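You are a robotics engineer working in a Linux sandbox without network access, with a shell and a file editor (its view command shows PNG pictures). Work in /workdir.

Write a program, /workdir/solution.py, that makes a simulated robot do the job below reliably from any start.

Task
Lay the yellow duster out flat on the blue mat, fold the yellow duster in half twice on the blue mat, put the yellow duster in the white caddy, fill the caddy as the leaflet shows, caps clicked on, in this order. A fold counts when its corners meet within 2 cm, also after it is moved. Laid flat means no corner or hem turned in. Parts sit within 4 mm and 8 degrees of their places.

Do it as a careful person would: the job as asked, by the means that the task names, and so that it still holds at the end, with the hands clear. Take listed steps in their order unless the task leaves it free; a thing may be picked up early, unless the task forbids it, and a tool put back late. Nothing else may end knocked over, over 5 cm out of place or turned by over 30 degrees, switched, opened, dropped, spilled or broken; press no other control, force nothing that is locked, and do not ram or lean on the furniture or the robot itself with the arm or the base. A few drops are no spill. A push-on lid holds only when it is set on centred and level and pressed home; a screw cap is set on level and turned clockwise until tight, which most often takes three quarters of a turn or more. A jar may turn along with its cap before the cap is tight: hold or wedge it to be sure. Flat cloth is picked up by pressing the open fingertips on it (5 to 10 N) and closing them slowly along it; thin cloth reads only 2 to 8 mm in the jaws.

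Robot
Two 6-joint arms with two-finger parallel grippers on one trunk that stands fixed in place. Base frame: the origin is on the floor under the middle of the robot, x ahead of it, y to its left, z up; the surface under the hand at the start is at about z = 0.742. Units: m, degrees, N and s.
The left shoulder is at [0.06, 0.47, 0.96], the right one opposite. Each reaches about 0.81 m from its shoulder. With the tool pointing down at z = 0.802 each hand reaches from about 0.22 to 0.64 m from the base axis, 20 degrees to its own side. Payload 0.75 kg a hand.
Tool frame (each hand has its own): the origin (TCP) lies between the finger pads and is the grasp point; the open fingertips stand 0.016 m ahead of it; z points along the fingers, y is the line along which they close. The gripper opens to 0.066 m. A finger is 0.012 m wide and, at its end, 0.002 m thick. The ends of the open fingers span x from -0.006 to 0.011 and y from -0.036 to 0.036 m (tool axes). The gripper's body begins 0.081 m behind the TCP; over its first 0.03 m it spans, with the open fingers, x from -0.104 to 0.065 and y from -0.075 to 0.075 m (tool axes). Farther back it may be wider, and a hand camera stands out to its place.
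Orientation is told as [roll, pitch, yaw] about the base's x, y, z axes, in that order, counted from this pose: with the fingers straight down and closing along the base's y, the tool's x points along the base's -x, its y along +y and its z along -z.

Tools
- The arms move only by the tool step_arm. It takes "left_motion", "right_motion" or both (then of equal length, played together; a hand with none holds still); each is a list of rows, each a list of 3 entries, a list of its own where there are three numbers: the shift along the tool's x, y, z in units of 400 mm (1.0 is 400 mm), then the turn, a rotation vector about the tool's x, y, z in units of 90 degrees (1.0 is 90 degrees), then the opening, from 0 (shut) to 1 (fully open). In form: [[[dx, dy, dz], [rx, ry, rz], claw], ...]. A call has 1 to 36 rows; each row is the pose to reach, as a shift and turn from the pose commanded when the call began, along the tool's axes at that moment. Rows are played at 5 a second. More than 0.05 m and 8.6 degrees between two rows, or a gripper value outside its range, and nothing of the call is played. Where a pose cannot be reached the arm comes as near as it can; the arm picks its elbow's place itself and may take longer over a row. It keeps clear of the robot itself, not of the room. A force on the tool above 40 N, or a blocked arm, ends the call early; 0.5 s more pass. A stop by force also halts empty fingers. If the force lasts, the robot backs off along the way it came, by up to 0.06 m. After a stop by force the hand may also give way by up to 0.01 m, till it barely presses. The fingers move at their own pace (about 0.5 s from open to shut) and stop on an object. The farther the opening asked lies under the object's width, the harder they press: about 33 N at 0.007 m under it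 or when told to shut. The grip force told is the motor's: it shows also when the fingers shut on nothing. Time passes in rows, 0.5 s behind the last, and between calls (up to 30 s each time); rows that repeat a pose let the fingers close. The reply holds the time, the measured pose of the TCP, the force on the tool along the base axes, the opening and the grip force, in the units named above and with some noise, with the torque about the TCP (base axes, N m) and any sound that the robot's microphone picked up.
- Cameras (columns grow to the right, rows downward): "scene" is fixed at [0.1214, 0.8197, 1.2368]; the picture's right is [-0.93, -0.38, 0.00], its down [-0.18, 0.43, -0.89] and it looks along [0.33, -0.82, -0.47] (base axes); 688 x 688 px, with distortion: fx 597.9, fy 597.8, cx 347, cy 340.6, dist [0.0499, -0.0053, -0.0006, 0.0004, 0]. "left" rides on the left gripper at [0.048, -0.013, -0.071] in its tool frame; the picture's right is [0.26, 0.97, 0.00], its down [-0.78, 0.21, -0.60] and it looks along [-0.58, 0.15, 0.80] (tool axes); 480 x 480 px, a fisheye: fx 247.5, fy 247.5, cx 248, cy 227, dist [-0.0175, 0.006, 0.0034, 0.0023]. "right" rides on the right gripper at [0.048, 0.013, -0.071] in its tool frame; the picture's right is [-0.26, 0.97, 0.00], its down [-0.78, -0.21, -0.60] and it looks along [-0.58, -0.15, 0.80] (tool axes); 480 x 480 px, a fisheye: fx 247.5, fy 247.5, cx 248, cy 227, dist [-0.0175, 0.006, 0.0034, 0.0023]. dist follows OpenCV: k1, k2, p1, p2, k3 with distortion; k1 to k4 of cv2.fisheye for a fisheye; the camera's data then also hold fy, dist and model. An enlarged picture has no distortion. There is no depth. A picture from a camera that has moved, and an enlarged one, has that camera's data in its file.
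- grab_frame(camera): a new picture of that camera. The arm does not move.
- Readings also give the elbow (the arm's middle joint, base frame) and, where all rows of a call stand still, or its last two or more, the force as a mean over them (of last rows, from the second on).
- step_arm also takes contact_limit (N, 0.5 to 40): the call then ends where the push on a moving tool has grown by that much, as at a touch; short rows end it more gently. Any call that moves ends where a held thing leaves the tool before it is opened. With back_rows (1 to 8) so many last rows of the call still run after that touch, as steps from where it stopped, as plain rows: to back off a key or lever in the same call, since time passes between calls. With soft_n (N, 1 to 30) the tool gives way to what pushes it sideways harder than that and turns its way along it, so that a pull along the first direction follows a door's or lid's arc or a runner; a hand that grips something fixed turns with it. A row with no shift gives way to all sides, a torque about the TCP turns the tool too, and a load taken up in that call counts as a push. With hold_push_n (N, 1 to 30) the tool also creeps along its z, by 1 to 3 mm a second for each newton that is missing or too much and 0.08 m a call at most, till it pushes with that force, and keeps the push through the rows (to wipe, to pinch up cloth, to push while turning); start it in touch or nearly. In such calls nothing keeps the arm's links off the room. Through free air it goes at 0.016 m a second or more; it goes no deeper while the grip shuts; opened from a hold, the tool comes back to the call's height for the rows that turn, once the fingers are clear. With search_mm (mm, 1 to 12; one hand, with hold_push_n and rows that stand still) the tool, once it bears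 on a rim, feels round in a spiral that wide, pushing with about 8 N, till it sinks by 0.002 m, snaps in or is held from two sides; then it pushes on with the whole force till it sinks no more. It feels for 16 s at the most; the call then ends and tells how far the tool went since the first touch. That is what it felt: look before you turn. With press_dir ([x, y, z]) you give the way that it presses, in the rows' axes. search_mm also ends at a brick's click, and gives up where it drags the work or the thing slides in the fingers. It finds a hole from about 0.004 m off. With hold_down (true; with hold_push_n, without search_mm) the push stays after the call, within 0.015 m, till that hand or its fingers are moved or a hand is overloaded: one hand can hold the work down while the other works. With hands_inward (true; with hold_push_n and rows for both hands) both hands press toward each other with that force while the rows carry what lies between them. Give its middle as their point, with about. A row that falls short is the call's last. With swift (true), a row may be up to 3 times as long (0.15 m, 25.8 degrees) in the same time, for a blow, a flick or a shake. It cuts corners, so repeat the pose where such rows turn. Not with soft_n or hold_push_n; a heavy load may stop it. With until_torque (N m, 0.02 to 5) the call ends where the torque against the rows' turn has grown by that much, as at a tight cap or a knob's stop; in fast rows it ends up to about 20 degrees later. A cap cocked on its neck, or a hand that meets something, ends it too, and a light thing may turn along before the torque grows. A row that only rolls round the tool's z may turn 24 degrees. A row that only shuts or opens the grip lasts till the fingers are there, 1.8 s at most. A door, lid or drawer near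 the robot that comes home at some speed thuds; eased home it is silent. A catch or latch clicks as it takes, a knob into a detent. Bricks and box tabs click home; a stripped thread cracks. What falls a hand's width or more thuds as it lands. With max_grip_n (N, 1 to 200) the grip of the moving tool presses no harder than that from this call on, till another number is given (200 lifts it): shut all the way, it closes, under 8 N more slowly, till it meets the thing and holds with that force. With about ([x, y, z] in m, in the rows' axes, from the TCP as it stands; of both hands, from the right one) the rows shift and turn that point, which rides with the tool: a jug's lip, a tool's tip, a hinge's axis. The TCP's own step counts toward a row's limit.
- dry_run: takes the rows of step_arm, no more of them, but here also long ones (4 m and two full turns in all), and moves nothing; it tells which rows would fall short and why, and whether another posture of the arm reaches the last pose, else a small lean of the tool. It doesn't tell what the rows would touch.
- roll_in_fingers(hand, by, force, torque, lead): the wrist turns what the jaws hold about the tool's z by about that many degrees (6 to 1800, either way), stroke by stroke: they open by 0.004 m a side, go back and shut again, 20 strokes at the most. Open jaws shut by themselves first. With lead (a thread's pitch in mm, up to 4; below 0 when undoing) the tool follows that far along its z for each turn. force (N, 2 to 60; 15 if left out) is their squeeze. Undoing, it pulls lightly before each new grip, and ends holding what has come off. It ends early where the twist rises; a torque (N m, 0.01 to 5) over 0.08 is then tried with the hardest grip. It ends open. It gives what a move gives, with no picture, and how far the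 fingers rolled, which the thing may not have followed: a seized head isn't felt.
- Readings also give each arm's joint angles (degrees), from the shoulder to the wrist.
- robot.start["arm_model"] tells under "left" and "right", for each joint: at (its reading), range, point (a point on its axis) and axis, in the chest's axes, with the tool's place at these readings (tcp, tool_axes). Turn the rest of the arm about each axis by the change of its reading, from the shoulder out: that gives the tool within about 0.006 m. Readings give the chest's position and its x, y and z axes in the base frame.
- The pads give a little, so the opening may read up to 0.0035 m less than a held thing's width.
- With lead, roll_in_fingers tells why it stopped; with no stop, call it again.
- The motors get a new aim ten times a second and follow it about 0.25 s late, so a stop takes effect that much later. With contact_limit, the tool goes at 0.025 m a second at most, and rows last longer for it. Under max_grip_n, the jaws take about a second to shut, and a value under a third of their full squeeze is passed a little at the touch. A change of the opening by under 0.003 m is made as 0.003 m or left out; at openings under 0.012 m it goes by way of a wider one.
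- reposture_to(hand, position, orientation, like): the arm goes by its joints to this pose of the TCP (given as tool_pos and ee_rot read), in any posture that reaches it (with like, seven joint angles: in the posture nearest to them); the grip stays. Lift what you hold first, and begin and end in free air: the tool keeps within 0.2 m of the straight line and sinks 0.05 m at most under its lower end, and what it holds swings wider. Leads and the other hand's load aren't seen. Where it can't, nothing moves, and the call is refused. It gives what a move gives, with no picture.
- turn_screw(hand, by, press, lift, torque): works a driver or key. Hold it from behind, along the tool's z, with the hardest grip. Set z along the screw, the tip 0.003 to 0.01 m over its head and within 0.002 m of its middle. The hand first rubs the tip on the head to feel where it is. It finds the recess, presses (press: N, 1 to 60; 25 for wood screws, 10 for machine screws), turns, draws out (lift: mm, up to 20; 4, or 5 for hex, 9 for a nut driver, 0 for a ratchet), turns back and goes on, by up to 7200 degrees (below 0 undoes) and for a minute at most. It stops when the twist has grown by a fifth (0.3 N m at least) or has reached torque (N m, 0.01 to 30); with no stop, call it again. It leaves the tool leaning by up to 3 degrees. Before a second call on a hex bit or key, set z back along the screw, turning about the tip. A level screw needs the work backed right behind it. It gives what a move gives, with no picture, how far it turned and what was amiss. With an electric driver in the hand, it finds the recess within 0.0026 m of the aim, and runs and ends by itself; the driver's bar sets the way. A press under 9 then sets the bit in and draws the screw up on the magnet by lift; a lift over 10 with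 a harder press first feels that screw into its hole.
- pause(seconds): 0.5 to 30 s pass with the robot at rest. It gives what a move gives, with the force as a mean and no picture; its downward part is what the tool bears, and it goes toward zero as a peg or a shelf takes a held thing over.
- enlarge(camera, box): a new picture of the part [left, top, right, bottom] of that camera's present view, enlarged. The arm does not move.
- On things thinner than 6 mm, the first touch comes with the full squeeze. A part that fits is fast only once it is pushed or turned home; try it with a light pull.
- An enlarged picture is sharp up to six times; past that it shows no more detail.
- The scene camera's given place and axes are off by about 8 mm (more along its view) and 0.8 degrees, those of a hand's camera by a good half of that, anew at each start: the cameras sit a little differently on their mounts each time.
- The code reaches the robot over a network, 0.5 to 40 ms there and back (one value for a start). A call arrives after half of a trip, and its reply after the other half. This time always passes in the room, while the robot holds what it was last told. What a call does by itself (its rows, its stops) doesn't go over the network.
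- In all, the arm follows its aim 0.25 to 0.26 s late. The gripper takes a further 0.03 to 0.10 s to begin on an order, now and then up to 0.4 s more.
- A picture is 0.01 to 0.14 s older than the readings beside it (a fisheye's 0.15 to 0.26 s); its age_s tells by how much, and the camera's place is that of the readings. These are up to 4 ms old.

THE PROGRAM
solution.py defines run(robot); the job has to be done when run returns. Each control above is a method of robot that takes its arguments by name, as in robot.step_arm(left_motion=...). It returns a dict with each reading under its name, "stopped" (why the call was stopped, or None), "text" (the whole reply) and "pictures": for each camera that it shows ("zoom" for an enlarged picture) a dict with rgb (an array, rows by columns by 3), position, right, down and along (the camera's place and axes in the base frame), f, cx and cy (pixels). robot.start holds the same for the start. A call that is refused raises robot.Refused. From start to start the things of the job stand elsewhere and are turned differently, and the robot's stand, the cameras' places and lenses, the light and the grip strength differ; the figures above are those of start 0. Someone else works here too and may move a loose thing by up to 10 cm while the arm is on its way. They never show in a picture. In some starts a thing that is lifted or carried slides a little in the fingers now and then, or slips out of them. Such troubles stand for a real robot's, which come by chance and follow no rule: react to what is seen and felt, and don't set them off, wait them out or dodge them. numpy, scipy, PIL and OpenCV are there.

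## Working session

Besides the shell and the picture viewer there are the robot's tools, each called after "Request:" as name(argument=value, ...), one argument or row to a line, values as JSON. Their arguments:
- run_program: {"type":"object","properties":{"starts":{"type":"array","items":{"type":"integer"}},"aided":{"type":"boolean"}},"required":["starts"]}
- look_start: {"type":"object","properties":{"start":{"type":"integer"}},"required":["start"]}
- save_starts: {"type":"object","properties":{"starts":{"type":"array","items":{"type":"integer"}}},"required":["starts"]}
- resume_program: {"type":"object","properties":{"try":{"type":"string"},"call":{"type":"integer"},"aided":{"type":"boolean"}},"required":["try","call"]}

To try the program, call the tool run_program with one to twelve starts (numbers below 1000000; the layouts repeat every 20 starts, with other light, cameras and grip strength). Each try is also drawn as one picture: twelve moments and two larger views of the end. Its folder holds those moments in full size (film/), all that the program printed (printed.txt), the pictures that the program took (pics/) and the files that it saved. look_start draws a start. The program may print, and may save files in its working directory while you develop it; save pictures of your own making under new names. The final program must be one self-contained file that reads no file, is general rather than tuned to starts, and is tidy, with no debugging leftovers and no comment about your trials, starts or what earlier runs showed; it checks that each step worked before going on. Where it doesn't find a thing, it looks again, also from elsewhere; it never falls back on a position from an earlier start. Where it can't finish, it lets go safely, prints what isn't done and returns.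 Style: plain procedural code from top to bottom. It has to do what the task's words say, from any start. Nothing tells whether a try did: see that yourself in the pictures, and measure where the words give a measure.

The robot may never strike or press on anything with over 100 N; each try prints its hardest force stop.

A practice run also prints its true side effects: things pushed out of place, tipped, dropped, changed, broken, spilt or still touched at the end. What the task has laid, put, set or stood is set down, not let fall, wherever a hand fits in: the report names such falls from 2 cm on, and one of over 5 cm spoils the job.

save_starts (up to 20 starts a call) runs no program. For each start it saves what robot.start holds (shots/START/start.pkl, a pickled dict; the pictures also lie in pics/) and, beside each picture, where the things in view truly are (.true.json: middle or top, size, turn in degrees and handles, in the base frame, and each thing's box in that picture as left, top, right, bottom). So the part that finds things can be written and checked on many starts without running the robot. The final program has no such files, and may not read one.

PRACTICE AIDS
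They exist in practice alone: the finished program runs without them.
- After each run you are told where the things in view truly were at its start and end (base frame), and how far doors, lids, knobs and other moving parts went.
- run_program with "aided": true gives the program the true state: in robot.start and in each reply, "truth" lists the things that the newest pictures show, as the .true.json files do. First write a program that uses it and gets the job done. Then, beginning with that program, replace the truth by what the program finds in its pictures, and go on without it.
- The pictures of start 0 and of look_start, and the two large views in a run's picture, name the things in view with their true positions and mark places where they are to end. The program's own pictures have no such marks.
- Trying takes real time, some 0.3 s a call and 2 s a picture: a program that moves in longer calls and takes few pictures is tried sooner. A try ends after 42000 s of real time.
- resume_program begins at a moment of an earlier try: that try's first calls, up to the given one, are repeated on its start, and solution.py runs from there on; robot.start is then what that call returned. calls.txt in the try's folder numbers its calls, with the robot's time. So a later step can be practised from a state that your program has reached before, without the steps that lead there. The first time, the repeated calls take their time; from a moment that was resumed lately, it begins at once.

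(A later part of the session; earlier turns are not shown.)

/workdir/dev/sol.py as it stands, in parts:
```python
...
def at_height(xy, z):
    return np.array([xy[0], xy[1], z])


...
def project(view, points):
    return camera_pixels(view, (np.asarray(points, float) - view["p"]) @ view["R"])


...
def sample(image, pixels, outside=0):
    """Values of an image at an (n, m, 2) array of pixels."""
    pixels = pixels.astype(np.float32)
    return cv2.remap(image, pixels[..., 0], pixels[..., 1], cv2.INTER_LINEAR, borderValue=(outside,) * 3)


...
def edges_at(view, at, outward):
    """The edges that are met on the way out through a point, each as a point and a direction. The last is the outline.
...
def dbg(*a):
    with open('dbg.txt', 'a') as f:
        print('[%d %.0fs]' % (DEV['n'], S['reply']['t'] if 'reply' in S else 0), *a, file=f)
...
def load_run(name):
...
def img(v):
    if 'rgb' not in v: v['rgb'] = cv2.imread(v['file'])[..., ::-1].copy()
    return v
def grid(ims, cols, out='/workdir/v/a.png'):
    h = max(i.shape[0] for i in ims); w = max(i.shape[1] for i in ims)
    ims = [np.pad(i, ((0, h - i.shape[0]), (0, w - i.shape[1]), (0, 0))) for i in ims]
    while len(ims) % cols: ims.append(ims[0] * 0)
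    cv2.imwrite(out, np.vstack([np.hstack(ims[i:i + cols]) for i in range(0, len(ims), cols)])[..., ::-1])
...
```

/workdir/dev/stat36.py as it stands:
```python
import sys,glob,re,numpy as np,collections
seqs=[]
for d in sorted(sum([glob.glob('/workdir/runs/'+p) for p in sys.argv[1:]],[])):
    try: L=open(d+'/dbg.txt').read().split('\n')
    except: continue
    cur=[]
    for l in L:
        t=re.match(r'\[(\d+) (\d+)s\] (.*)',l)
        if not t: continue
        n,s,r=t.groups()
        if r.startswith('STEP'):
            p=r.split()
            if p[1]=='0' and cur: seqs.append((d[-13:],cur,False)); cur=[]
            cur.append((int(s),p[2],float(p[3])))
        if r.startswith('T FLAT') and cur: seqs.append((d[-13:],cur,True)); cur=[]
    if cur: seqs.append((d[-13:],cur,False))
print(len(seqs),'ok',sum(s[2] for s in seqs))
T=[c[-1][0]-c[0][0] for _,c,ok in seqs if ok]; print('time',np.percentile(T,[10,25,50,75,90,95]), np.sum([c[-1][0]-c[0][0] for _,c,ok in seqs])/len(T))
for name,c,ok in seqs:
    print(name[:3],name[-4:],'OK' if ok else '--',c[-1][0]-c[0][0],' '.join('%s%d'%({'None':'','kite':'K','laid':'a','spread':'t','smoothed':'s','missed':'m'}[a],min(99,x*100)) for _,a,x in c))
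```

```bash
cd /workdir; cat > dev/show64.py <<'E'
import sys,glob,os,re
sys.path.insert(0,'/workdir/dev')
from sol import *
ims=[]
for d in sorted(glob.glob('/workdir/runs/064_*')):
    L=open(d+'/dbg.txt').read().split('\n'); 
    for i,l in enumerate(L):
        if 'REBITE' in l:
            n=int(l[1:].split()[0]); fs=[f for f in sorted(glob.glob(d+'/peek_*.png')) if int(f[-8:-4])>n][:3]
            print(d[-4:],[x[:150] for x in L[i-2:i+8] if ' nip ' in x or 'heel' in x])
            ims.append([cv2.resize(cv2.imread(f)[...,::-1],(300,300)) for f in fs])
ims=[r[k] for k in range(3) for r in ims]
grid(ims,len(ims)//3)
E
python3 dev/show64.py; awk '/CHECKPOINT bottlecap/{f=1} f' runs/064_start5641/dbg.txt | head -48 | cut -c1-170; grep -h capped runs/064_*/dbg.txt
```

```text
5642 ['[491 778s] heel 6.6 z 1.2', "[493 781s] nip ('r', 42, 0, 0.0025, 23.8, [1.0, -9.0, -10.0])", "[500 790s] nip ('r', 42, 0, 0.0034, 22.2, [-4.0, -6.0, -11.0])", "[502 792s] nip ('l', 12, 0, 0.0081, 17.7, [-3.0, 6.0, -9.0])", "[503 793s] nip ('l', 12, 0, 0.0081, 17.4, [-3.0, 6.0, -9.0]) ('r', 42, 0, 0.0034, 22.2, [-3.0, -6.0, -11.0])"]
5652 ['[354 536s] heel 7.4 z 0.1', "[356 540s] nip ('r', 42, -2, 0.0026, 17.3, [1.0, -7.0, -10.0])", "[363 549s] nip ('r', 42, -2, 0.0038, 29.9, [-2.0, -7.0, -10.0])", "[365 552s] nip ('l', 12, -2, 0.0096, 16.7, [-4.0, 2.0, -8.0])", "[366 552s] nip ('l', 12, -2, 0.0096, 16.3, [-4.0, 2.0, -8.0]) ('r', 42, -2, 0.0041, 17.5, [-2.0, -7.0, -10.0])"]
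5657 ['[277 396s] heel 8.0 z -0.1', "[279 399s] nip ('l', 42, 2, 0.0022, 20.3, [1.0, 6.0, -9.0])", "[285 406s] nip ('l', 42, 2, 0.011, 17.1, [-4.0, 2.0, -10.0])", "[287 408s] nip ('r', 12, 2, 0.0085, 16.6, [-2.0, -5.0, -10.0])", "[288 409s] nip ('l', 42, 2, 0.011, 16.4, [-4.0, 2.0, -10.0]) ('r', 12, 2, 0.0085, 16.8, [-2.0, -5.0, -10.0])"]
5658 ['[244 376s] heel 7.2 z -1.3', "[246 380s] nip ('r', 42, -2, 0.0027, 16.0, [0.0, -6.0, -7.0])", "[253 393s] nip ('r', 42, -2, 0.004, 16.0, [-2.0, -5.0, -8.0])", "[255 396s] nip ('l', 12, -2, 0.0083, 16.9, [-3.0, 8.0, -9.0])", "[256 397s] nip ('l', 12, -2, 0.0083, 17.5, [-3.0, 8.0, -9.0]) ('r', 42, -2, 0.0038, 16.6, [-2.0, -5.0, -9.0])"]
5665 ['[344 525s] heel 7.0 z 1.8', "[346 529s] nip ('r', 42, -1, 0.0025, 16.9, [1.0, -7.0, -11.0])", "[352 537s] nip ('r', 42, -1, 0.0039, 17.1, [-3.0, -8.0, -12.0])", "[354 540s] nip ('l', 12, -1, 0.0095, 16.5, [-3.0, 3.0, -7.0])", "[355 541s] nip ('l', 12, -1, 0.0095, 16.9, [-3.0, 3.0, -7.0]) ('r', 42, -1, 0.0039, 17.1, [-3.0, -8.0, -12.0])"]
5665 ['[551 826s] heel 6.9 z 1.6', "[553 829s] nip ('r', 42, 1, 0.0027, 16.5, [-0.0, -9.0, -11.0])", "[560 838s] nip ('r', 42, 1, 0.0039, 17.2, [-3.0, -8.0, -12.0])", "[562 840s] nip ('l', 12, 1, 0.0085, 16.7, [-1.0, 6.0, -7.0])", "[563 841s] nip ('l', 12, 1, 0.0085, 16.7, [-1.0, 6.0, -7.0]) ('r', 42, 1, 0.0039, 16.8, [-3.0, -8.0, -12.0])"]
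[641 1016s] CHECKPOINT bottlecap 641
[641 1016s] plan right tube cap None
[641 1016s] plan left tube cap (np.float64(0.81), array([-3.264, 35.   ,  0.009]), array([0.501, 0.083, 0.742]))
[643 1020s] refit tube cap 1 0.99 err [-1.1, -0.6, 0.8] tilt 0.0/0
[647 1025s] gripped tube cap [-3.264 35.     0.009] 0.0262 13.2 [-1.8  2.2 -1.5]
[647 1025s] carry [[0.738, 0.432, 0.014], [0.619, 0.257, 0.014], [0.619, 0.257, 0.014], [0.501, 0.083, 0.014]]
[649 1030s] refit tube cap 1 0.99 err [-1.4, 0.7, 3.6] tilt 0.3/3
[649 1030s] held tube cap 0 [0.0, -0.0, 0.0] [0.0, 0.0, 0.0] 0.0262
[652 1033s] stood [-4.4  2.6 -5. ]
[655 1036s] refit tube cap 1 0.98 err [-8.1, -3.9, -1.4] tilt 0.0/0
[655 1036s] plan right tube cap (np.float64(1.19), array([51.44 , 40.   ,  0.009]), array([54.044, 40.   ,  0.009]))
[657 1040s] refit tube cap 1 0.99 err [-8.1, -3.9, -1.4] tilt 0.0/0
[662 1046s] gripped tube cap [51.44  40.     0.009] 0.0252 15.6 [-0.8  0.5  1.9]
[662 1046s] way in 13 -1
[662 1046s] carry [[0.501, 0.083, 0.045], [0.502, -0.046, 0.045], [0.502, -0.046, 0.105], [0.662, -0.202, 0.106]]
[666 1055s] refit tube 1 0.99 err [-1.2, -0.6, 2.0] tilt 0.2/0
[666 1055s] refit tube 1 0.99 err [-1.6, 1.7, 1.4] tilt 0.2/0
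[666 1055s] refit tube cap 2 0.99 err [-1.4, -0.2, 1.8] tilt 12.1/13
[666 1055s] held tube cap 0 [-5.6, 0.8, 3.3] [-0.7, 0.1, 0.6] 0.0252
[666 1055s] way in 13 -1
[666 1055s] line [3.5, 5.4, 7.9] truly ([1.0, 2.0, 26.4], 13)
[672 1059s] refit tube 1 0.98 err [-3.9, -4.0, -0.8] tilt 0.1/0
[672 1059s] refit tube 1 0.95 err [-0.7, 0.6, 1.6] tilt 0.2/0
[672 1059s] refit tube cap 2 0.88 err [-3.4, -3.8, -2.2] tilt 13.5/14
[672 1059s] held tube cap 0 [5.6, 0.3, -1.1] [0.1, -0.1, -0.1] 0.0252
[672 1059s] way in 13 -1
[672 1059s] line [0.1, 2.3, -1.0] truly ([-3.0, -1.0, 18.4], 14)
[677 1062s] refit tube 1 0.99 err [-0.9, -2.1, 1.2] tilt 0.1/0
[677 1062s] refit tube 1 0.96 err [-0.7, 0.3, 1.6] tilt 0.0/0
[677 1062s] refit tube cap 2 0.95 err [-0.6, -2.5, 1.1] tilt 13.8/14
[677 1062s] held tube cap 0 [-4.2, -1.8, 1.3] [0.4, -0.0, -0.4] 0.0252
[677 1062s] way in 13 -1
[677 1062s] line [1.2, -0.4, -1.7] truly ([-2.0, -3.0, 16.4], 14)
[678 1064s] entered [-1.6  1.   1.2] [-7.4, -1.8, 2.2] ([0.0, -2.0, 7.4], 13)
[679 1066s] entered [-0.7 -0.3 -1.8] [-8.3, -1.8, 3.5] ([0.0, 0.0, 1.4], 1)
[683 1070s] refit tube cap 2 0.99 err [-1.2, -1.1, 0.2] tilt 0.2/0
[688 1077s] pushed 10 [1.8 0.9 1.9] [-6.9, -3.6, 10.2] 0
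[689 1078s] pushed 18 [1.5 1.8 2.1] [-0.8, -2.0, 16.6] 0
[690 1080s] pushed 26 [2.6 2.4 2.6] [-7.7, -4.6, 20.5] 0
[691 1081s] pushed 33 [2.4 2.3 2.8] [4.2, 1.7, 26.7] 0
[692 1083s] pushed 40 [2.8 2.6 3. ] [5.4, 0.3, 30.3] 0
[693 1084s] pushed 46 [2.8 2.  3.2] [-0.7, -1.1, 34.4] 0
[694 1085s] pushed 51 [3.2 2.1 3.3] [-1.4, -1.7, 37.8] 0
[696 1089s] capped 0 ([0.0, 0.0, 1.4], 0) ([1.0, -2.0, 0.0], 0)
[701 1096s] pushed 10 [0.6 2.8 1.9] [-0.9, -0.2, 12.6] 0
[702 1098s] pushed 18 [1.2 3.5 2.4] [-4.7, -2.3, 15.7] 0
[703 1099s] pushed 26 [1.2 4.1 2.6] [-5.6, -2.5, 21.9] 0
[704 1101s] pushed 33 [1.6 4.  2.5] [-5.4, -3.6, 27.2] 0
[451 636s] capped 1 ([0.0, 0.0, 1.5], 0) ([1.0, -1.5, -0.5], 0)
[497 696s] capped 1 ([0.0, 0.0, 0.4], 0) ([1.0, -2.0, 0.0], 0)
[641 1016s] capped 1 ([0.0, 0.0, 1.5], 0) ([1.0, -1.5, -0.5], 0)
[696 1089s] capped 0 ([0.0, 0.0, 1.4], 0) ([1.0, -2.0, 0.0], 0)
[708 1107s] capped 0 ([0.0, 0.0, 1.4], 0) ([1.0, -2.0, 0.0], 0)
[704 1014s] capped 1 ([0.0, 0.0, 1.5], 0) ([0.0, -0.5, -0.5], 0)
[746 1071s] capped 1 ([0.0, 0.0, 0.4], 0) ([0.0, -1.0, 0.0], 0)
[586 832s] capped 1 ([0.0, 0.0, 1.5], 0) ([1.0, -1.5, -0.5], 0)
[644 910s] capped 1 ([0.0, 0.0, 0.4], 0) ([0.0, -1.0, 0.0], 0)
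[602 855s] capped 1 ([0.0, 0.0, 1.5], 0) ([0.0, -1.5, -0.5], 0)
[646 916s] capped 1 ([0.0, 0.0, 0.4], 0) ([1.0, -2.0, 0.0], 0)
[654 926s] capped 1 ([0.0, 0.0, 1.5], 0) ([2.0, -2.5, -0.5], 0)
[696 986s] capped 1 ([0.0, 0.0, 0.4], 0) ([1.0, -2.0, 0.0], 0)
[413 571s] capped 1 ([0.0, 0.0, 1.5], 0) ([2.0, -0.5, -0.5], 0)
[461 634s] capped 1 ([0.0, 0.0, 0.4], 0) ([0.0, -1.0, 0.0], 0)
[679 1017s] capped 1 ([0.0, 0.0, 1.5], 0) ([0.0, 0.5, -0.5], 0)
[722 1077s] capped 1 ([0.0, 0.0, 0.4], 0) ([0.0, 0.0, 0.0], 0)
```

View /workdir/v/a.png

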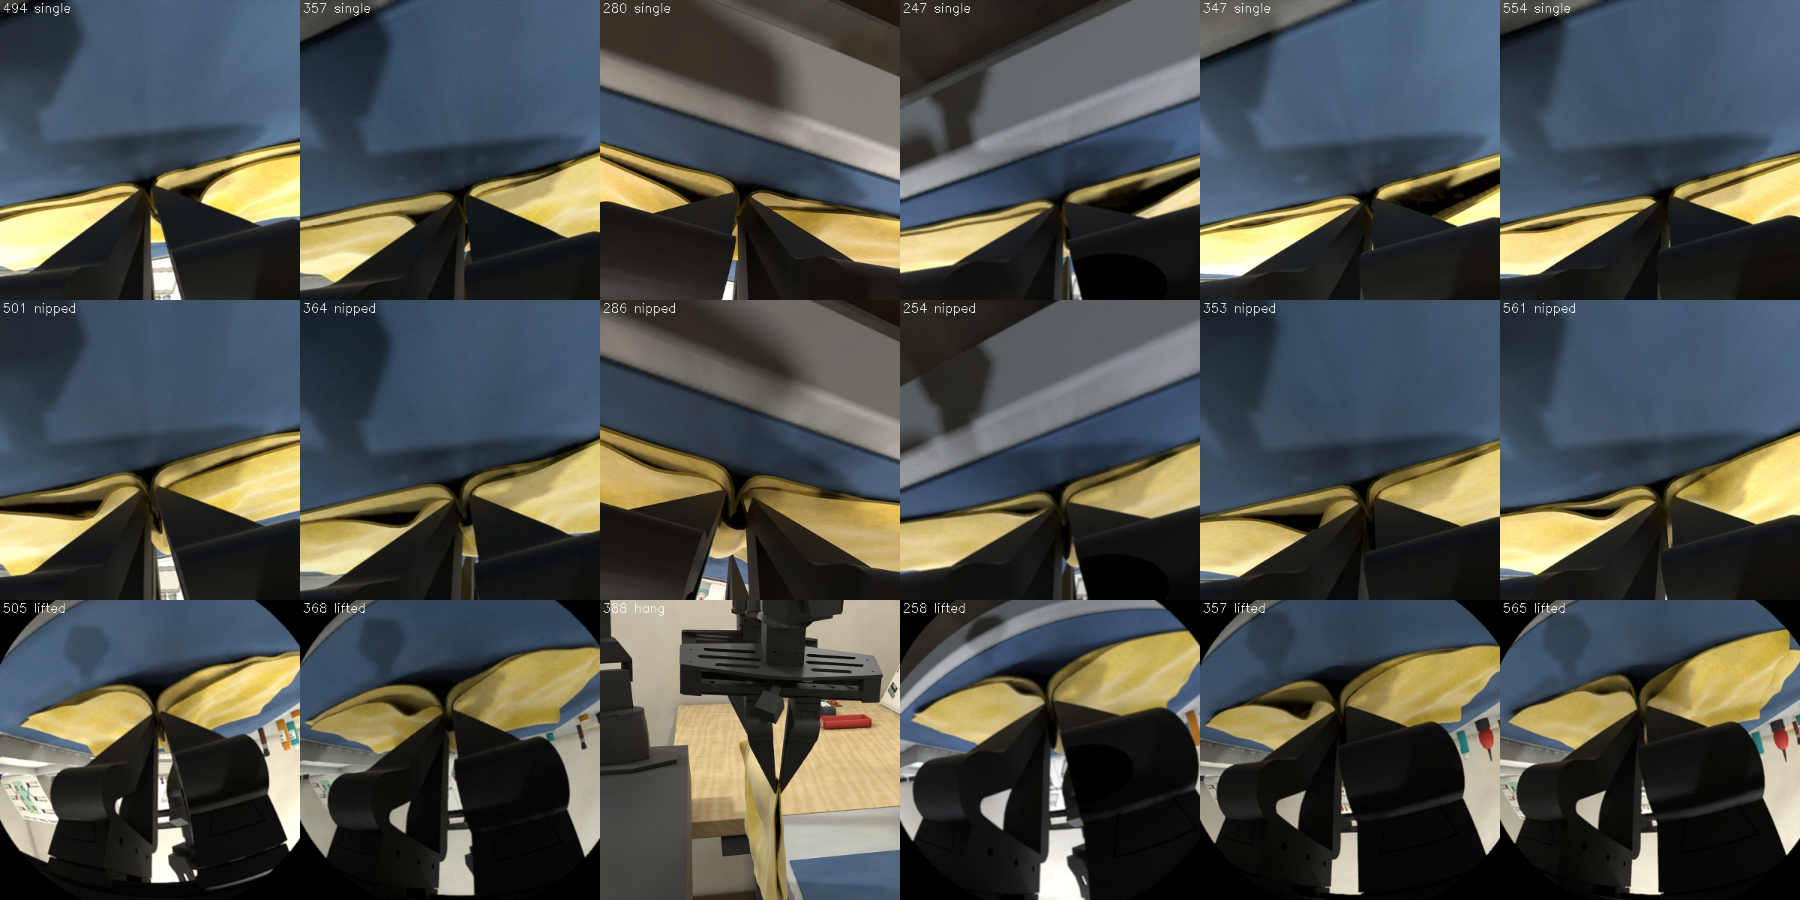

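```bash
cd /workdir; cat > dev/show65.py <<'E'
import sys,glob,os,re
sys.path.insert(0,'/workdir/dev')
from sol import *
ims=[]
for d in sorted(glob.glob('/workdir/runs/064_*')):
    L=open(d+'/dbg.txt').read().split('\n'); views=None
    for i,l in enumerate(L):
        if 'SKEW' in l:
            n=int(l[1:].split()[0])
            if views is None: log,views=load_run(os.path.basename(d))
            v=img([v for v in views if v['n']==n][0]); at=v['at']; s=v['sides']; m=450
            st=np.linspace(0.03,-0.06,m); P=at[:2]+st[:,None,None]*s[0]+st[:,None]*s[1]
            im=np.ascontiguousarray(sample(v['rgb'],project(v,np.dstack([P,np.full((m,m),at[2])]))))
            px=lambda p:(int((0.03-(p-at[:2])@s[1])/0.09*m),int((0.03-(p-at[:2])@s[0])/0.09*m))
            cv2.circle(im,px(v['top']),4,(255,0,0),1); cv2.circle(im,px(v['lower'][-1]),4,(0,255,0),1)
            cv2.putText(im,d[-4:]+l[l.index('SKEW'):],(3,16),0,.55,(255,255,255),1); ims.append(im); print(d[-4:],l,(v['p']-at).round(3))
grid(ims,4)
E
python3 dev/show65.py; awk '/CHECKPOINT bottlecap/{f=1} f' runs/064_start5641/dbg.txt | sed -n 49,75p | cut -c1-170; for d in runs/064_*; do echo $d $(grep -B1 capped $d/dbg.txt | grep pushed | cut -d']' -f2- | tr '\n' ' '); done
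```

```text
5640 [228 329s] SKEW 5 8 4.7 [0.013 0.049 0.124]
5645 [197 277s] SKEW 6 26 4.9 [0.022 0.036 0.119]
5645 [355 514s] SKEW 6 11 7.0 [0.023 0.035 0.121]
5652 [379 572s] SKEW 13 -1 -1.3 [0.024 0.038 0.127]
5658 [269 415s] SKEW 8 16 5.8 [0.016 0.039 0.122]
5661 [351 532s] SKEW 6 2 0.9 [0.025 0.048 0.126]
5665 [207 318s] SKEW 13 18 7.4 [0.022 0.047 0.124]
5665 [368 560s] SKEW 18 26 13.4 [0.023 0.046 0.124]
[705 1102s] pushed 40 [2.2 4.5 2.6] [-4.7, -1.9, 31.1] 0
[706 1103s] pushed 46 [3.3 5.1 3.6] [-13.9, -5.7, 33.4] 0
[708 1107s] capped 0 ([0.0, 0.0, 1.4], 0) ([1.0, -2.0, 0.0], 0)
[708 1107s] plan right tube cap (np.float64(1.09), array([53.788, 30.   ,  0.009]), array([53.788, 30.   ,  0.009]))
[710 1111s] refit tube cap 1 0.99 err [3.4, 4.8, -1.2] tilt 0.0/0
[715 1117s] gripped tube cap [53.788 30.     0.009] 0.0256 13.1 [2.1 0.5 7.2]
[715 1117s] way in 18 -1
[715 1117s] carry [[0.669, -0.196, 0.1], [0.666, -0.201, 0.1], [0.666, -0.201, 0.106], [0.662, -0.206, 0.107]]
[719 1123s] refit tube 1 0.89 err [-0.2, 7.2, -27.9] tilt 0.1/15
[719 1123s] refit tube 1 0.18 err [4.7, 5.3, -28.4] tilt 0.2/15
[719 1123s] refit tube cap 2 0.79 err [4.6, 6.3, 1.6] tilt 18.1/18
[719 1123s] held tube cap 0 [-2.0, -0.0, 0.6] [-0.1, 0.3, 0.1] 0.0256
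[719 1123s] way in 18 -1
[719 1123s] line [2.0, -6.2, 9.7] truly ([-6.0, -9.0, -0.6], 18)
[725 1127s] refit tube 1 0.99 err [-0.2, 1.3, -25.0] tilt 0.0/15
[725 1127s] refit tube 1 0.17 err [1.6, 9.0, -26.0] tilt 0.2/15
[725 1127s] refit tube cap 2 0.77 err [4.9, 6.1, 1.6] tilt 18.6/18
[725 1127s] held tube cap 0 [-0.4, -0.3, 0.5] [-0.1, 0.1, 0.1] 0.0256
[725 1127s] way in 18 -1
[725 1127s] line [3.8, -0.0, 7.1] truly ([-5.0, -9.0, -0.6], 18)
[731 1131s] refit tube 1 0.99 err [-0.2, 1.3, -24.0] tilt 0.0/15
[731 1131s] refit tube 1 0.18 err [1.4, 8.8, -25.0] tilt 0.3/15
[731 1131s] refit tube cap 2 0.79 err [4.7, 4.8, 0.5] tilt 18.9/16
[731 1131s] held tube cap 0 [0.3, 0.0, -0.4] [-0.1, 0.1, 0.1] 0.0256
[731 1131s] way in 18 -1
[731 1131s] line [3.4, -1.1, 6.1] truly ([-5.0, -9.0, 0.4], 16)
[736 1137s] entered [ -6.4  -3.  -17.2] [-7.5, -2.9, 9.7] ([-2.0, -5.0, 0.4], 9)
runs/064_start5640 pushed 26 [1.6 1.3 3.5] [0.7, 1.7, 20.6] 1 pushed 18 [1.3 0.4 3.8] [-1.1, -0.1, 15.5] 1
runs/064_start5641 pushed 33 [2.7 0.6 1.5] [-7.5, -4.2, 25.0] 1 pushed 51 [3.2 2.1 3.3] [-1.4, -1.7, 37.8] 0 pushed 46 [3.3 5.1 3.6] [-13.9, -5.7, 33.4] 0
runs/064_start5642
runs/064_start5643 pushed 33 [ 2.5 -0.4 3.6] [-3.8, -1.2, 26.9] 1 pushed 10 [0.9 0.1 3.4] [4.3, 1.2, 12.9] 1
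runs/064_start5645 pushed 26 [1.8 1.4 4.9] [5.3, 4.0, 20.3] 1 pushed 18 [1.5 0.5 6. ] [2.5, 1.0, 14.2] 1
runs/064_start5648 pushed 18 [2.3 1.6 3.1] [-5.0, 0.4, 15.8] 1 pushed 40 [4. 0.6 5.2] [-1.1, -1.1, 29.8] 1
runs/064_start5652
runs/064_start5657 pushed 40 [2.1 1.7 3.1] [4.0, 1.4, 30.0] 1 pushed 33 [ 2.4 -0.1 3.7] [1.9, 0.5, 24.6] 1
runs/064_start5658
runs/064_start5659 pushed 33 [2.4 0.9 2.7] [5.7, 1.8, 28.8] 1 pushed 33 [0.6 1. 3. ] [5.4, 1.0, 24.5] 1
runs/064_start5661 pushed 26 [2. 0.6 1.8] [-2.1, -1.9, 21.8] 1 pushed 18 [0.8 0.4 2.5] [3.3, 1.7, 16.0] 1
runs/064_start5665
```

View /workdir/v/a.png

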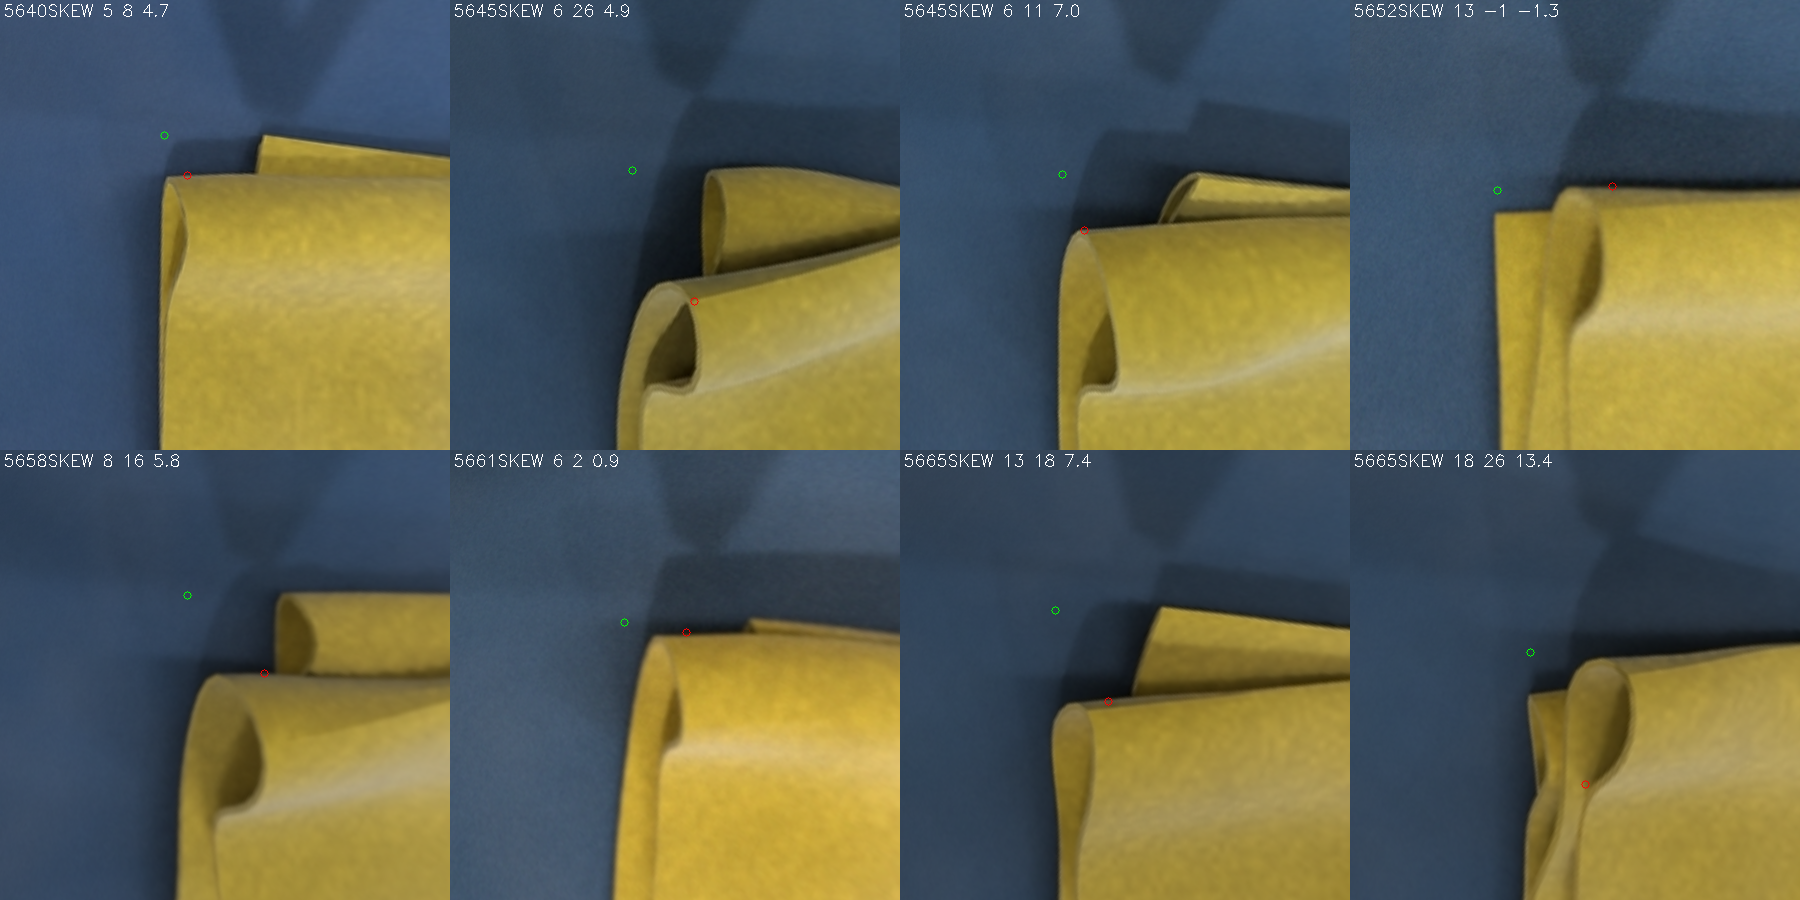

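```bash
cd /workdir; for d in runs/03* runs/04*; do grep -q capped $d/dbg.txt 2>/dev/null && echo $d $(grep -B1 capped $d/dbg.txt | grep pushed | cut -d']' -f2- | tr '\n' ' '); done; cat dev/e9.py; python3 dev/stat36.py '064_*' | cut -c1-220; cat > dev/stat51.py <<'E'
import sys,glob,os,re
sys.path.insert(0,'/workdir/dev')
from sol import *
for d in sorted(glob.glob('/workdir/runs/064_*')):
    L=open(d+'/dbg.txt').read().split('\n'); views=None
    for i,l in enumerate(L):
        if 'SKEW' in l:
            n=int(l[1:].split()[0])
            if views is None: log,views=load_run(os.path.basename(d))
            v=img([v for v in views if v['n']==n][0]); at=v['at']; s=v['sides']
            print(d[-4:],l,[[round((p-at[:2])@s[0]*1000) for p,_ in edges_at(v,at-at_height(b*s[1],0),s[0])] for b in (0.025,0.032,0.04)])
E
python3 dev/stat51.py
```

```text
runs/032_start2100 pushed -0.016 [ -3.2 -3. -12.2] [-6.2, -1.9, 12.8] 0.0258 ([1.0, 2.0, 1.5], 3) [] pushed -0.016 [ -3.4 -2.5 -10.1] [-0.1, 0.3, 9.6] 0.0262 ([3.0, 1.0, 1.4], 4) []
runs/033_start3021
runs/034_start3314 pushed 18 [0.8 2.1 3.2] [-2.8, -1.0, 14.7] 1 pushed 40 [4.3 0.4 5.3] [-1.6, -0.6, 29.4] 1
runs/034_start3321 pushed 18 [0.1 2. 1.4] [5.1, 3.4, 16.7] 1 pushed 26 [1.7 2.3 2.9] [1.9, 0.3, 21.5] 1
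runs/034_start3343 pushed 10 [0.3 0.1 1.4] [-3.4, -0.7, 11.0] 1 pushed 51 [2.7 1. 4.3] [4.0, -0.2, 36.5] 1
runs/034_start3366 pushed 33 [1.9 2.6 3.8] [-3.2, -0.2, 25.0] 1 pushed 40 [3.5 1.3 5.1] [-5.5, -1.6, 28.2] 1
runs/034_start3402 pushed 33 [2.2 2.4 5. ] [-2.8, -1.4, 23.7] 1 pushed 33 [3.6 0.6 6. ] [3.7, 1.4, 24.1] 1
runs/034_start3415 pushed 26 [3.8 0.1 4.6] [2.0, 1.1, 21.9] 1 pushed 26 [3.3 1. 5.5] [-0.9, -0.1, 18.4] 1
runs/034_start3437 pushed 26 [2.3 1. 4.4] [-6.3, -1.0, 18.7] 1 pushed 33 [ 3.3 -0.1 5.2] [0.9, 0.3, 22.5] 1
runs/044_start5342 pushed 26 [2.4 0.3 3.8] [-5.1, -3.2, 19.7] 1 pushed 40 [5. 0.5 5.6] [-3.6, -2.1, 29.6] 1
runs/044_start5368 pushed 18 [1.6 0.3 2.6] [-2.6, -0.8, 15.3] 1 pushed 18 [3. 1.2 4.1] [-4.0, -1.4, 15.2] 1
runs/044_start5474 pushed 40 [3.6 1. 4.8] [2.3, -0.1, 25.7] 1 pushed 40 [ 5. -0.2 5.9] [2.4, -0.5, 27.1] 1
_fixed = fixed_balls
def fixed_balls():
    c = np.array(DEV['heap']); return np.vstack([_fixed(), [[c[0] + a, c[1] + b, 0.755, 0.045] for a in (-.04, .03) for b in (-.04, .04)]])
def body(robot):
    DEV['heap'] = None
    begin(robot); views = calibrate(); DEV['heap'] = truth('yellow duster')['centre']
    find_caddy()
    search_parts(list(SHAPES)); checkpoint('found')
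    fill_caddy()
    travel({h: rest_pose(h) for h in HANDS}); look('scene', box_round(caddy_point([WELL_ROW, 0]), 0.1, 0.86))
20 ok 16
time [136.   137.75 181.   283.5  403.   470.75] 319.625
064 5640 OK 191 25 K34 a58 a86 m84 a85 t95 s99
064 5641 -- 686 19 K45 a63 a74 a83 t95 t80 a81 t86 t82 a77 a98 K47 a43 a56 a41 a66 a78 t86 a80 a76 a80
064 5642 OK 662 18 K37 a53 a72 a78 a67 a53 a46 a28 a35 K41 a51 a61 a83 t93 s97 s98 t92 s98 s98 a84 t97 s99
064 5643 OK 351 20 K38 a57 a67 a44 a41 a85 a96 s99 s99 t96 s99
064 5645 OK 138 21 K35 a50 a83 t96 s99
064 5645 OK 136 26 K42 a53 a50 a97 s98
064 5648 OK 137 20 K39 a51 a82 t98 s99
064 5648 OK 139 26 K32 a40 a90 t99 s99
064 5652 OK 407 25 K49 a52 a73 t98 s98 s99 t93 s94 s93 a48 a85 t97 s99
064 5652 -- 141 28 K29 a29 a29 a44 a54 a63
064 5657 OK 261 19 K46 a54 a86 a91 s99 s99 t91 t95 s99
064 5657 OK 136 46 a86 t93 s96 s99
064 5658 OK 238 19 K37 a43 a86 t94 s99 s99 t97 s99
064 5658 -- 316 28 K36 a36 K42 a41 a84 a82 t91 s96 s96 t92
064 5659 OK 109 27 K29 a73 t98 s99
064 5661 OK 399 19 K40 a55 a85 t99 t84 t90 s93 s94 a92 s91 a92 s99 s99
064 5661 -- 158 27 K39 a92 t97 s99 s99
064 5665 OK 200 22 K37 a66 a74 a84 a87 t98 s99
064 5665 OK 138 28 K45 a50 a76 t97 s99
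064 5665 OK 171 28 K29 a41 a46 a86 t96 s98
5640 [228 329s] SKEW 5 8 4.7 [[-2, 3], [-5, -1, 2], [-5, 1]]
5645 [197 277s] SKEW 6 26 4.9 [[-29, -25, -4], [-27, -23, -4], [-21, -4]]
5645 [355 514s] SKEW 6 11 7.0 [[-14, -6], [-13, -5], [-13, -6]]
5652 [379 572s] SKEW 13 -1 -1.3 [[-7], [-7], [-8]]
5658 [269 415s] SKEW 8 16 5.8 [[-15], [-15, 1], [-16, 1]]
5661 [351 532s] SKEW 6 2 0.9 [[-6], [-4], [-4]]
5665 [207 318s] SKEW 13 18 7.4 [[-18, -2], [-18, -3], [-17, -3]]
5665 [368 560s] SKEW 18 26 13.4 [[-36, -12], [-35, -11], [-33, -10]]
```

```bash
cd /workdir; cat > dev/stat52.py <<'E'
import sys,glob,os,re
sys.path.insert(0,'/workdir/dev')
import sol
from sol import *
fp=signal.find_peaks
class Sg:
    def find_peaks(s,d,*a,**k):
        r=fp(d,*a,**k); print('   ',[(round(-45+i/2),round(float(d[i]),2)) for i in r[0]],end=''); return r
sol.signal=Sg()
for d in sorted(glob.glob('/workdir/runs/064_*')):
    L=open(d+'/dbg.txt').read().split('\n'); views=None
    for i,l in enumerate(L):
        if 'SKEW' in l:
            n=int(l[1:].split()[0])
            if views is None: log,views=load_run(os.path.basename(d))
            v=img([v for v in views if v['n']==n][0]); at=v['at']; s=v['sides']
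            print(d[-4:],l,end=''); [edges_at(v,at-at_height(b*s[1],0),s[0]) for b in (0.036,)]; print()
E
python3 dev/stat52.py; cat snaps.py | head -20; python3 snaps.py 064_start5641 2>&1 | tail -2
```

```text
5640 [228 329s] SKEW 5 8 4.7    [(-5, 0.09), (2, 1.38)]
5645 [197 277s] SKEW 6 26 4.9    [(-26, 0.23), (-22, 0.83), (-4, 1.35)]
5645 [355 514s] SKEW 6 11 7.0    [(-14, 0.5), (-6, 1.68)]
5652 [379 572s] SKEW 13 -1 -1.3    [(-8, 1.64)]
5658 [269 415s] SKEW 8 16 5.8    [(-16, 0.35), (2, 1.27)]
5661 [351 532s] SKEW 6 2 0.9    [(-4, 1.16)]
5665 [207 318s] SKEW 13 18 7.4    [(-18, 0.64), (-3, 1.54)]
5665 [368 560s] SKEW 18 26 13.4    [(-34, 0.29), (-10, 1.8)]
import sys,glob,cv2,numpy as np
# snaps.py RUNGLOB [size] [first] [last]: one row of plan snapshots for each start
ds=sorted(glob.glob('/workdir/runs/'+sys.argv[1]),key=lambda d:(d.split('/')[-1][:3],int(d.split('start')[-1].split('_')[0])))
n=int(sys.argv[2]) if len(sys.argv)>2 else 260
a=int(sys.argv[3]) if len(sys.argv)>3 else 0; b=int(sys.argv[4]) if len(sys.argv)>4 else 99
rows=[[cv2.resize(cv2.imread(f),(n,n),interpolation=cv2.INTER_AREA) for f in sorted(glob.glob(d+'/snap_*.png'))[a:b]] for d in ds]
rows=[r for r in rows if r]
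w=max(len(r) for r in rows); k=max(1,1700//(w*n))
rows=[np.hstack(r+[np.zeros((n,n,3),np.uint8)]*(w-len(r))) for r in rows]
while len(rows)%k: rows.append(rows[0]*0)
cv2.imwrite('/workdir/v/a.png',np.vstack([np.hstack(rows[i:i+k]) for i in range(0,len(rows),k)]))
```

```bash
cd /workdir; python3 - <<'E'
import glob,cv2,numpy as np
fs=sorted(glob.glob('runs/064_start5641/snap_*.png'))[:21]+sorted(glob.glob('runs/064_start5642/snap_*.png'))[:11]
ims=[cv2.resize(cv2.imread(f),(240,240),interpolation=cv2.INTER_AREA) for f in fs]
while len(ims)%8: ims.append(ims[0]*0)
cv2.imwrite('v/a.png',np.vstack([np.hstack(ims[i:i+8]) for i in range(0,len(ims),8)]))
E
grep -E "STEP|laid|LOST|MISS|taut|short|lean" runs/064_start5641/dbg.txt | cut -c1-150 | head -70
```

```text
[37 42s] STEP 0 None 0.194 [123.0, 162.0, 166.0, 101.0] [1, 1, 0, 1] (0.19, [77, 144, 89, 118, 94, 192])
[50 66s] STEP 1 kite 0.456 [248.0, 202.0, 350.0, 97.0] [1, 0, 0, 0] (0.45, [271, 289, 109, 115, 119, 367])
[66 97s] laid 0.0 (0.0016, [5.0, -1.0, 8.0]) (0.0108, [1.0, 2.0, 4.0])
[75 106s] STEP 2 laid 0.639 [320.0, 318.0, 367.0, 77.0] [1, 1, 0, 1] (0.6, [235, 313, 316, 288, 87, 430])
[89 134s] taut 0.247
[92 140s] laid 0.0 (0.0024, [0.0, 1.0, 2.0]) (0.0018, [2.0, -1.0, -0.0])
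[97 145s] STEP 3 laid 0.741 [253.0, 294.0, 249.0, 268.0] [0, 1, 0, 1] (0.71, [254, 227, 243, 266, 323, 374])
[105 164s] taut 0.239
[108 170s] laid 0.0 (0.0037, [-0.0, 1.0, 0.0]) (0.0025, [0.0, -2.0, -3.0])
[113 176s] STEP 4 laid 0.836 [288.0, 317.0, 303.0, 252.0] [1, 1, 0, 0] (0.8, [255, 251, 317, 292, 413, 370])
[121 195s] laid 0.0 (0.0022, [-1.0, 1.0, 0.0]) (0.0015, [0.0, -0.0, -0.0])
[129 204s] STEP 5 spread 0.95 [301.0, 306.0, 270.0, 306.0] [1, 1, 1, 1] (0.92, [271, 301, 310, 269, 386, 425])
[137 222s] laid 0.0 (0.0024, [0.0, 6.0, -1.0]) (0.0019, [2.0, -6.0, -3.0])
[146 233s] STEP 6 spread 0.809 [287.0, 304.0, 249.0, 265.0] [1, 1, 1, 1] (0.8, [234, 274, 304, 283, 366, 405])
[154 250s] taut 0.238
[157 255s] laid 0.0 (0.0032, [-0.0, 0.0, 2.0]) (0.0025, [1.0, -1.0, 2.0])
[162 261s] STEP 7 laid 0.819 [307.0, 244.0, 281.0, 257.0] [1, 1, 0, 1] (0.77, [309, 199, 273, 217, 382, 330])
[170 280s] laid 0.0 (0.0013, [-1.0, 0.0, -1.0]) (0.0022, [1.0, 0.0, -1.0])
[178 290s] STEP 8 spread 0.868 [300.0, 292.0, 310.0, 306.0] [1, 1, 1, 1] (0.86, [304, 300, 309, 289, 422, 428])
[186 309s] laid 0.0 (0.0016, [0.0, 3.0, -0.0]) (0.0025, [3.0, -2.0, -3.0])
[195 320s] STEP 9 spread 0.823 [290.0, 292.0, 294.0, 309.0] [0, 1, 1, 1] (0.81, [305, 302, 292, 286, 413, 424])
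[203 337s] taut 0.234
[206 342s] laid 0.0 (0.0024, [-2.0, 2.0, 1.0]) (0.0029, [2.0, -3.0, 2.0])
[211 348s] STEP 10 laid 0.77 [291.0, 270.0, 264.0, 265.0] [1, 1, 0, 1] (0.72, [292, 258, 271, 204, 370, 355])
[225 375s] taut 0.269
[228 380s] laid 0.0 (0.0022, [0.0, 1.0, 0.0]) (0.0025, [2.0, -2.0, 2.0])
[233 386s] STEP 11 laid 0.986 [311.0, 311.0, 284.0, 300.0] [1, 1, 0, 1] (0.95, [316, 315, 282, 273, 436, 400])
[256 423s] STEP 12 kite 0.478 [296.0, 151.0, 334.0, 46.0] [1, 0, 0, 1] (0.46, [211, 213, 119, 136, 25, 321])
[264 442s] taut 0.351
[268 449s] laid 0.0 (0.0043, [7.0, 7.0, 7.0]) (0.0036, [0.0, -2.0, -0.0])
[273 454s] STEP 13 laid 0.437 [290.0, 145.0, 360.0, 37.0] [0, 0, 1, 0] (0.42, [243, 230, 244, 241, 13, 336])
[284 477s] lean 20 0 0.031
[287 484s] taut 0.16
[289 485s] short right [ 0.673 -0.002] 0.022 0.005
[289 485s] short right [ 0.673 -0.002] 0.022 0.005
[289 485s] lean 20 0 0.018
[290 489s] laid 0.0 (0.0022, [0.0, 0.0, 0.0]) (0.0021, [0.0, 0.0, 0.0])
[299 498s] STEP 14 laid 0.57 [198.0, 255.0, 231.0, 219.0] [1, 1, 1, 0] (0.55, [165, 193, 250, 229, 289, 297])
[309 522s] laid 0.0 (0.0029, [8.0, 9.0, 5.0]) (0.0024, [-1.0, -2.0, -1.0])
[314 528s] STEP 15 laid 0.413 [256.0, 220.0, 400.0, 44.0] [1, 0, 0, 0] (0.39, [243, 214, 180, 203, 378, 109])
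[328 555s] taut 0.2
[331 560s] laid 0.0 (0.0021, [0.0, 0.0, 0.0]) (0.0029, [0.0, 0.0, 0.0])
[340 570s] STEP 16 laid 0.663 [270.0, 263.0, 207.0, 301.0] [1, 0, 1, 1] (0.61, [225, 285, 181, 251, 405, 238])
[348 588s] taut 0.2
[351 593s] laid 0.0 (0.0024, [0.0, 0.0, 0.0]) (0.0024, [0.0, 0.0, 0.0])
[360 602s] STEP 17 laid 0.784 [312.0, 256.0, 233.0, 264.0] [1, 1, 1, 1] (0.74, [220, 311, 231, 232, 382, 317])
[368 623s] laid 0.0 (0.0013, [2.0, 2.0, 2.0]) (0.0024, [0.0, 1.0, 3.0])
[381 641s] STEP 18 spread 0.863 [308.0, 257.0, 284.0, 300.0] [0, 0, 1, 1] (0.85, [299, 316, 240, 272, 424, 367])
[389 658s] taut 0.247
[392 664s] laid 0.0 (0.0024, [2.0, 2.0, 1.0]) (0.0033, [2.0, -0.0, 2.0])
[397 669s] STEP 19 laid 0.807 [293.0, 279.0, 242.0, 268.0] [1, 0, 1, 1] (0.75, [255, 294, 177, 274, 374, 334])
[406 686s] MISSED
[415 695s] STEP 20 laid 0.765 [285.0, 267.0, 233.0, 297.0] [1, 1, 1, 1] (0.7, [249, 295, 174, 262, 339, 356])
[423 712s] taut 0.243
[426 717s] laid 0.0 (0.0025, [1.0, 3.0, 1.0]) (0.0022, [3.0, -3.0, 1.0])
[436 728s] STEP 21 laid 0.8 [301.0, 261.0, 267.0, 256.0] [1, 1, 0, 1] (0.76, [201, 298, 233, 251, 377, 318])
```

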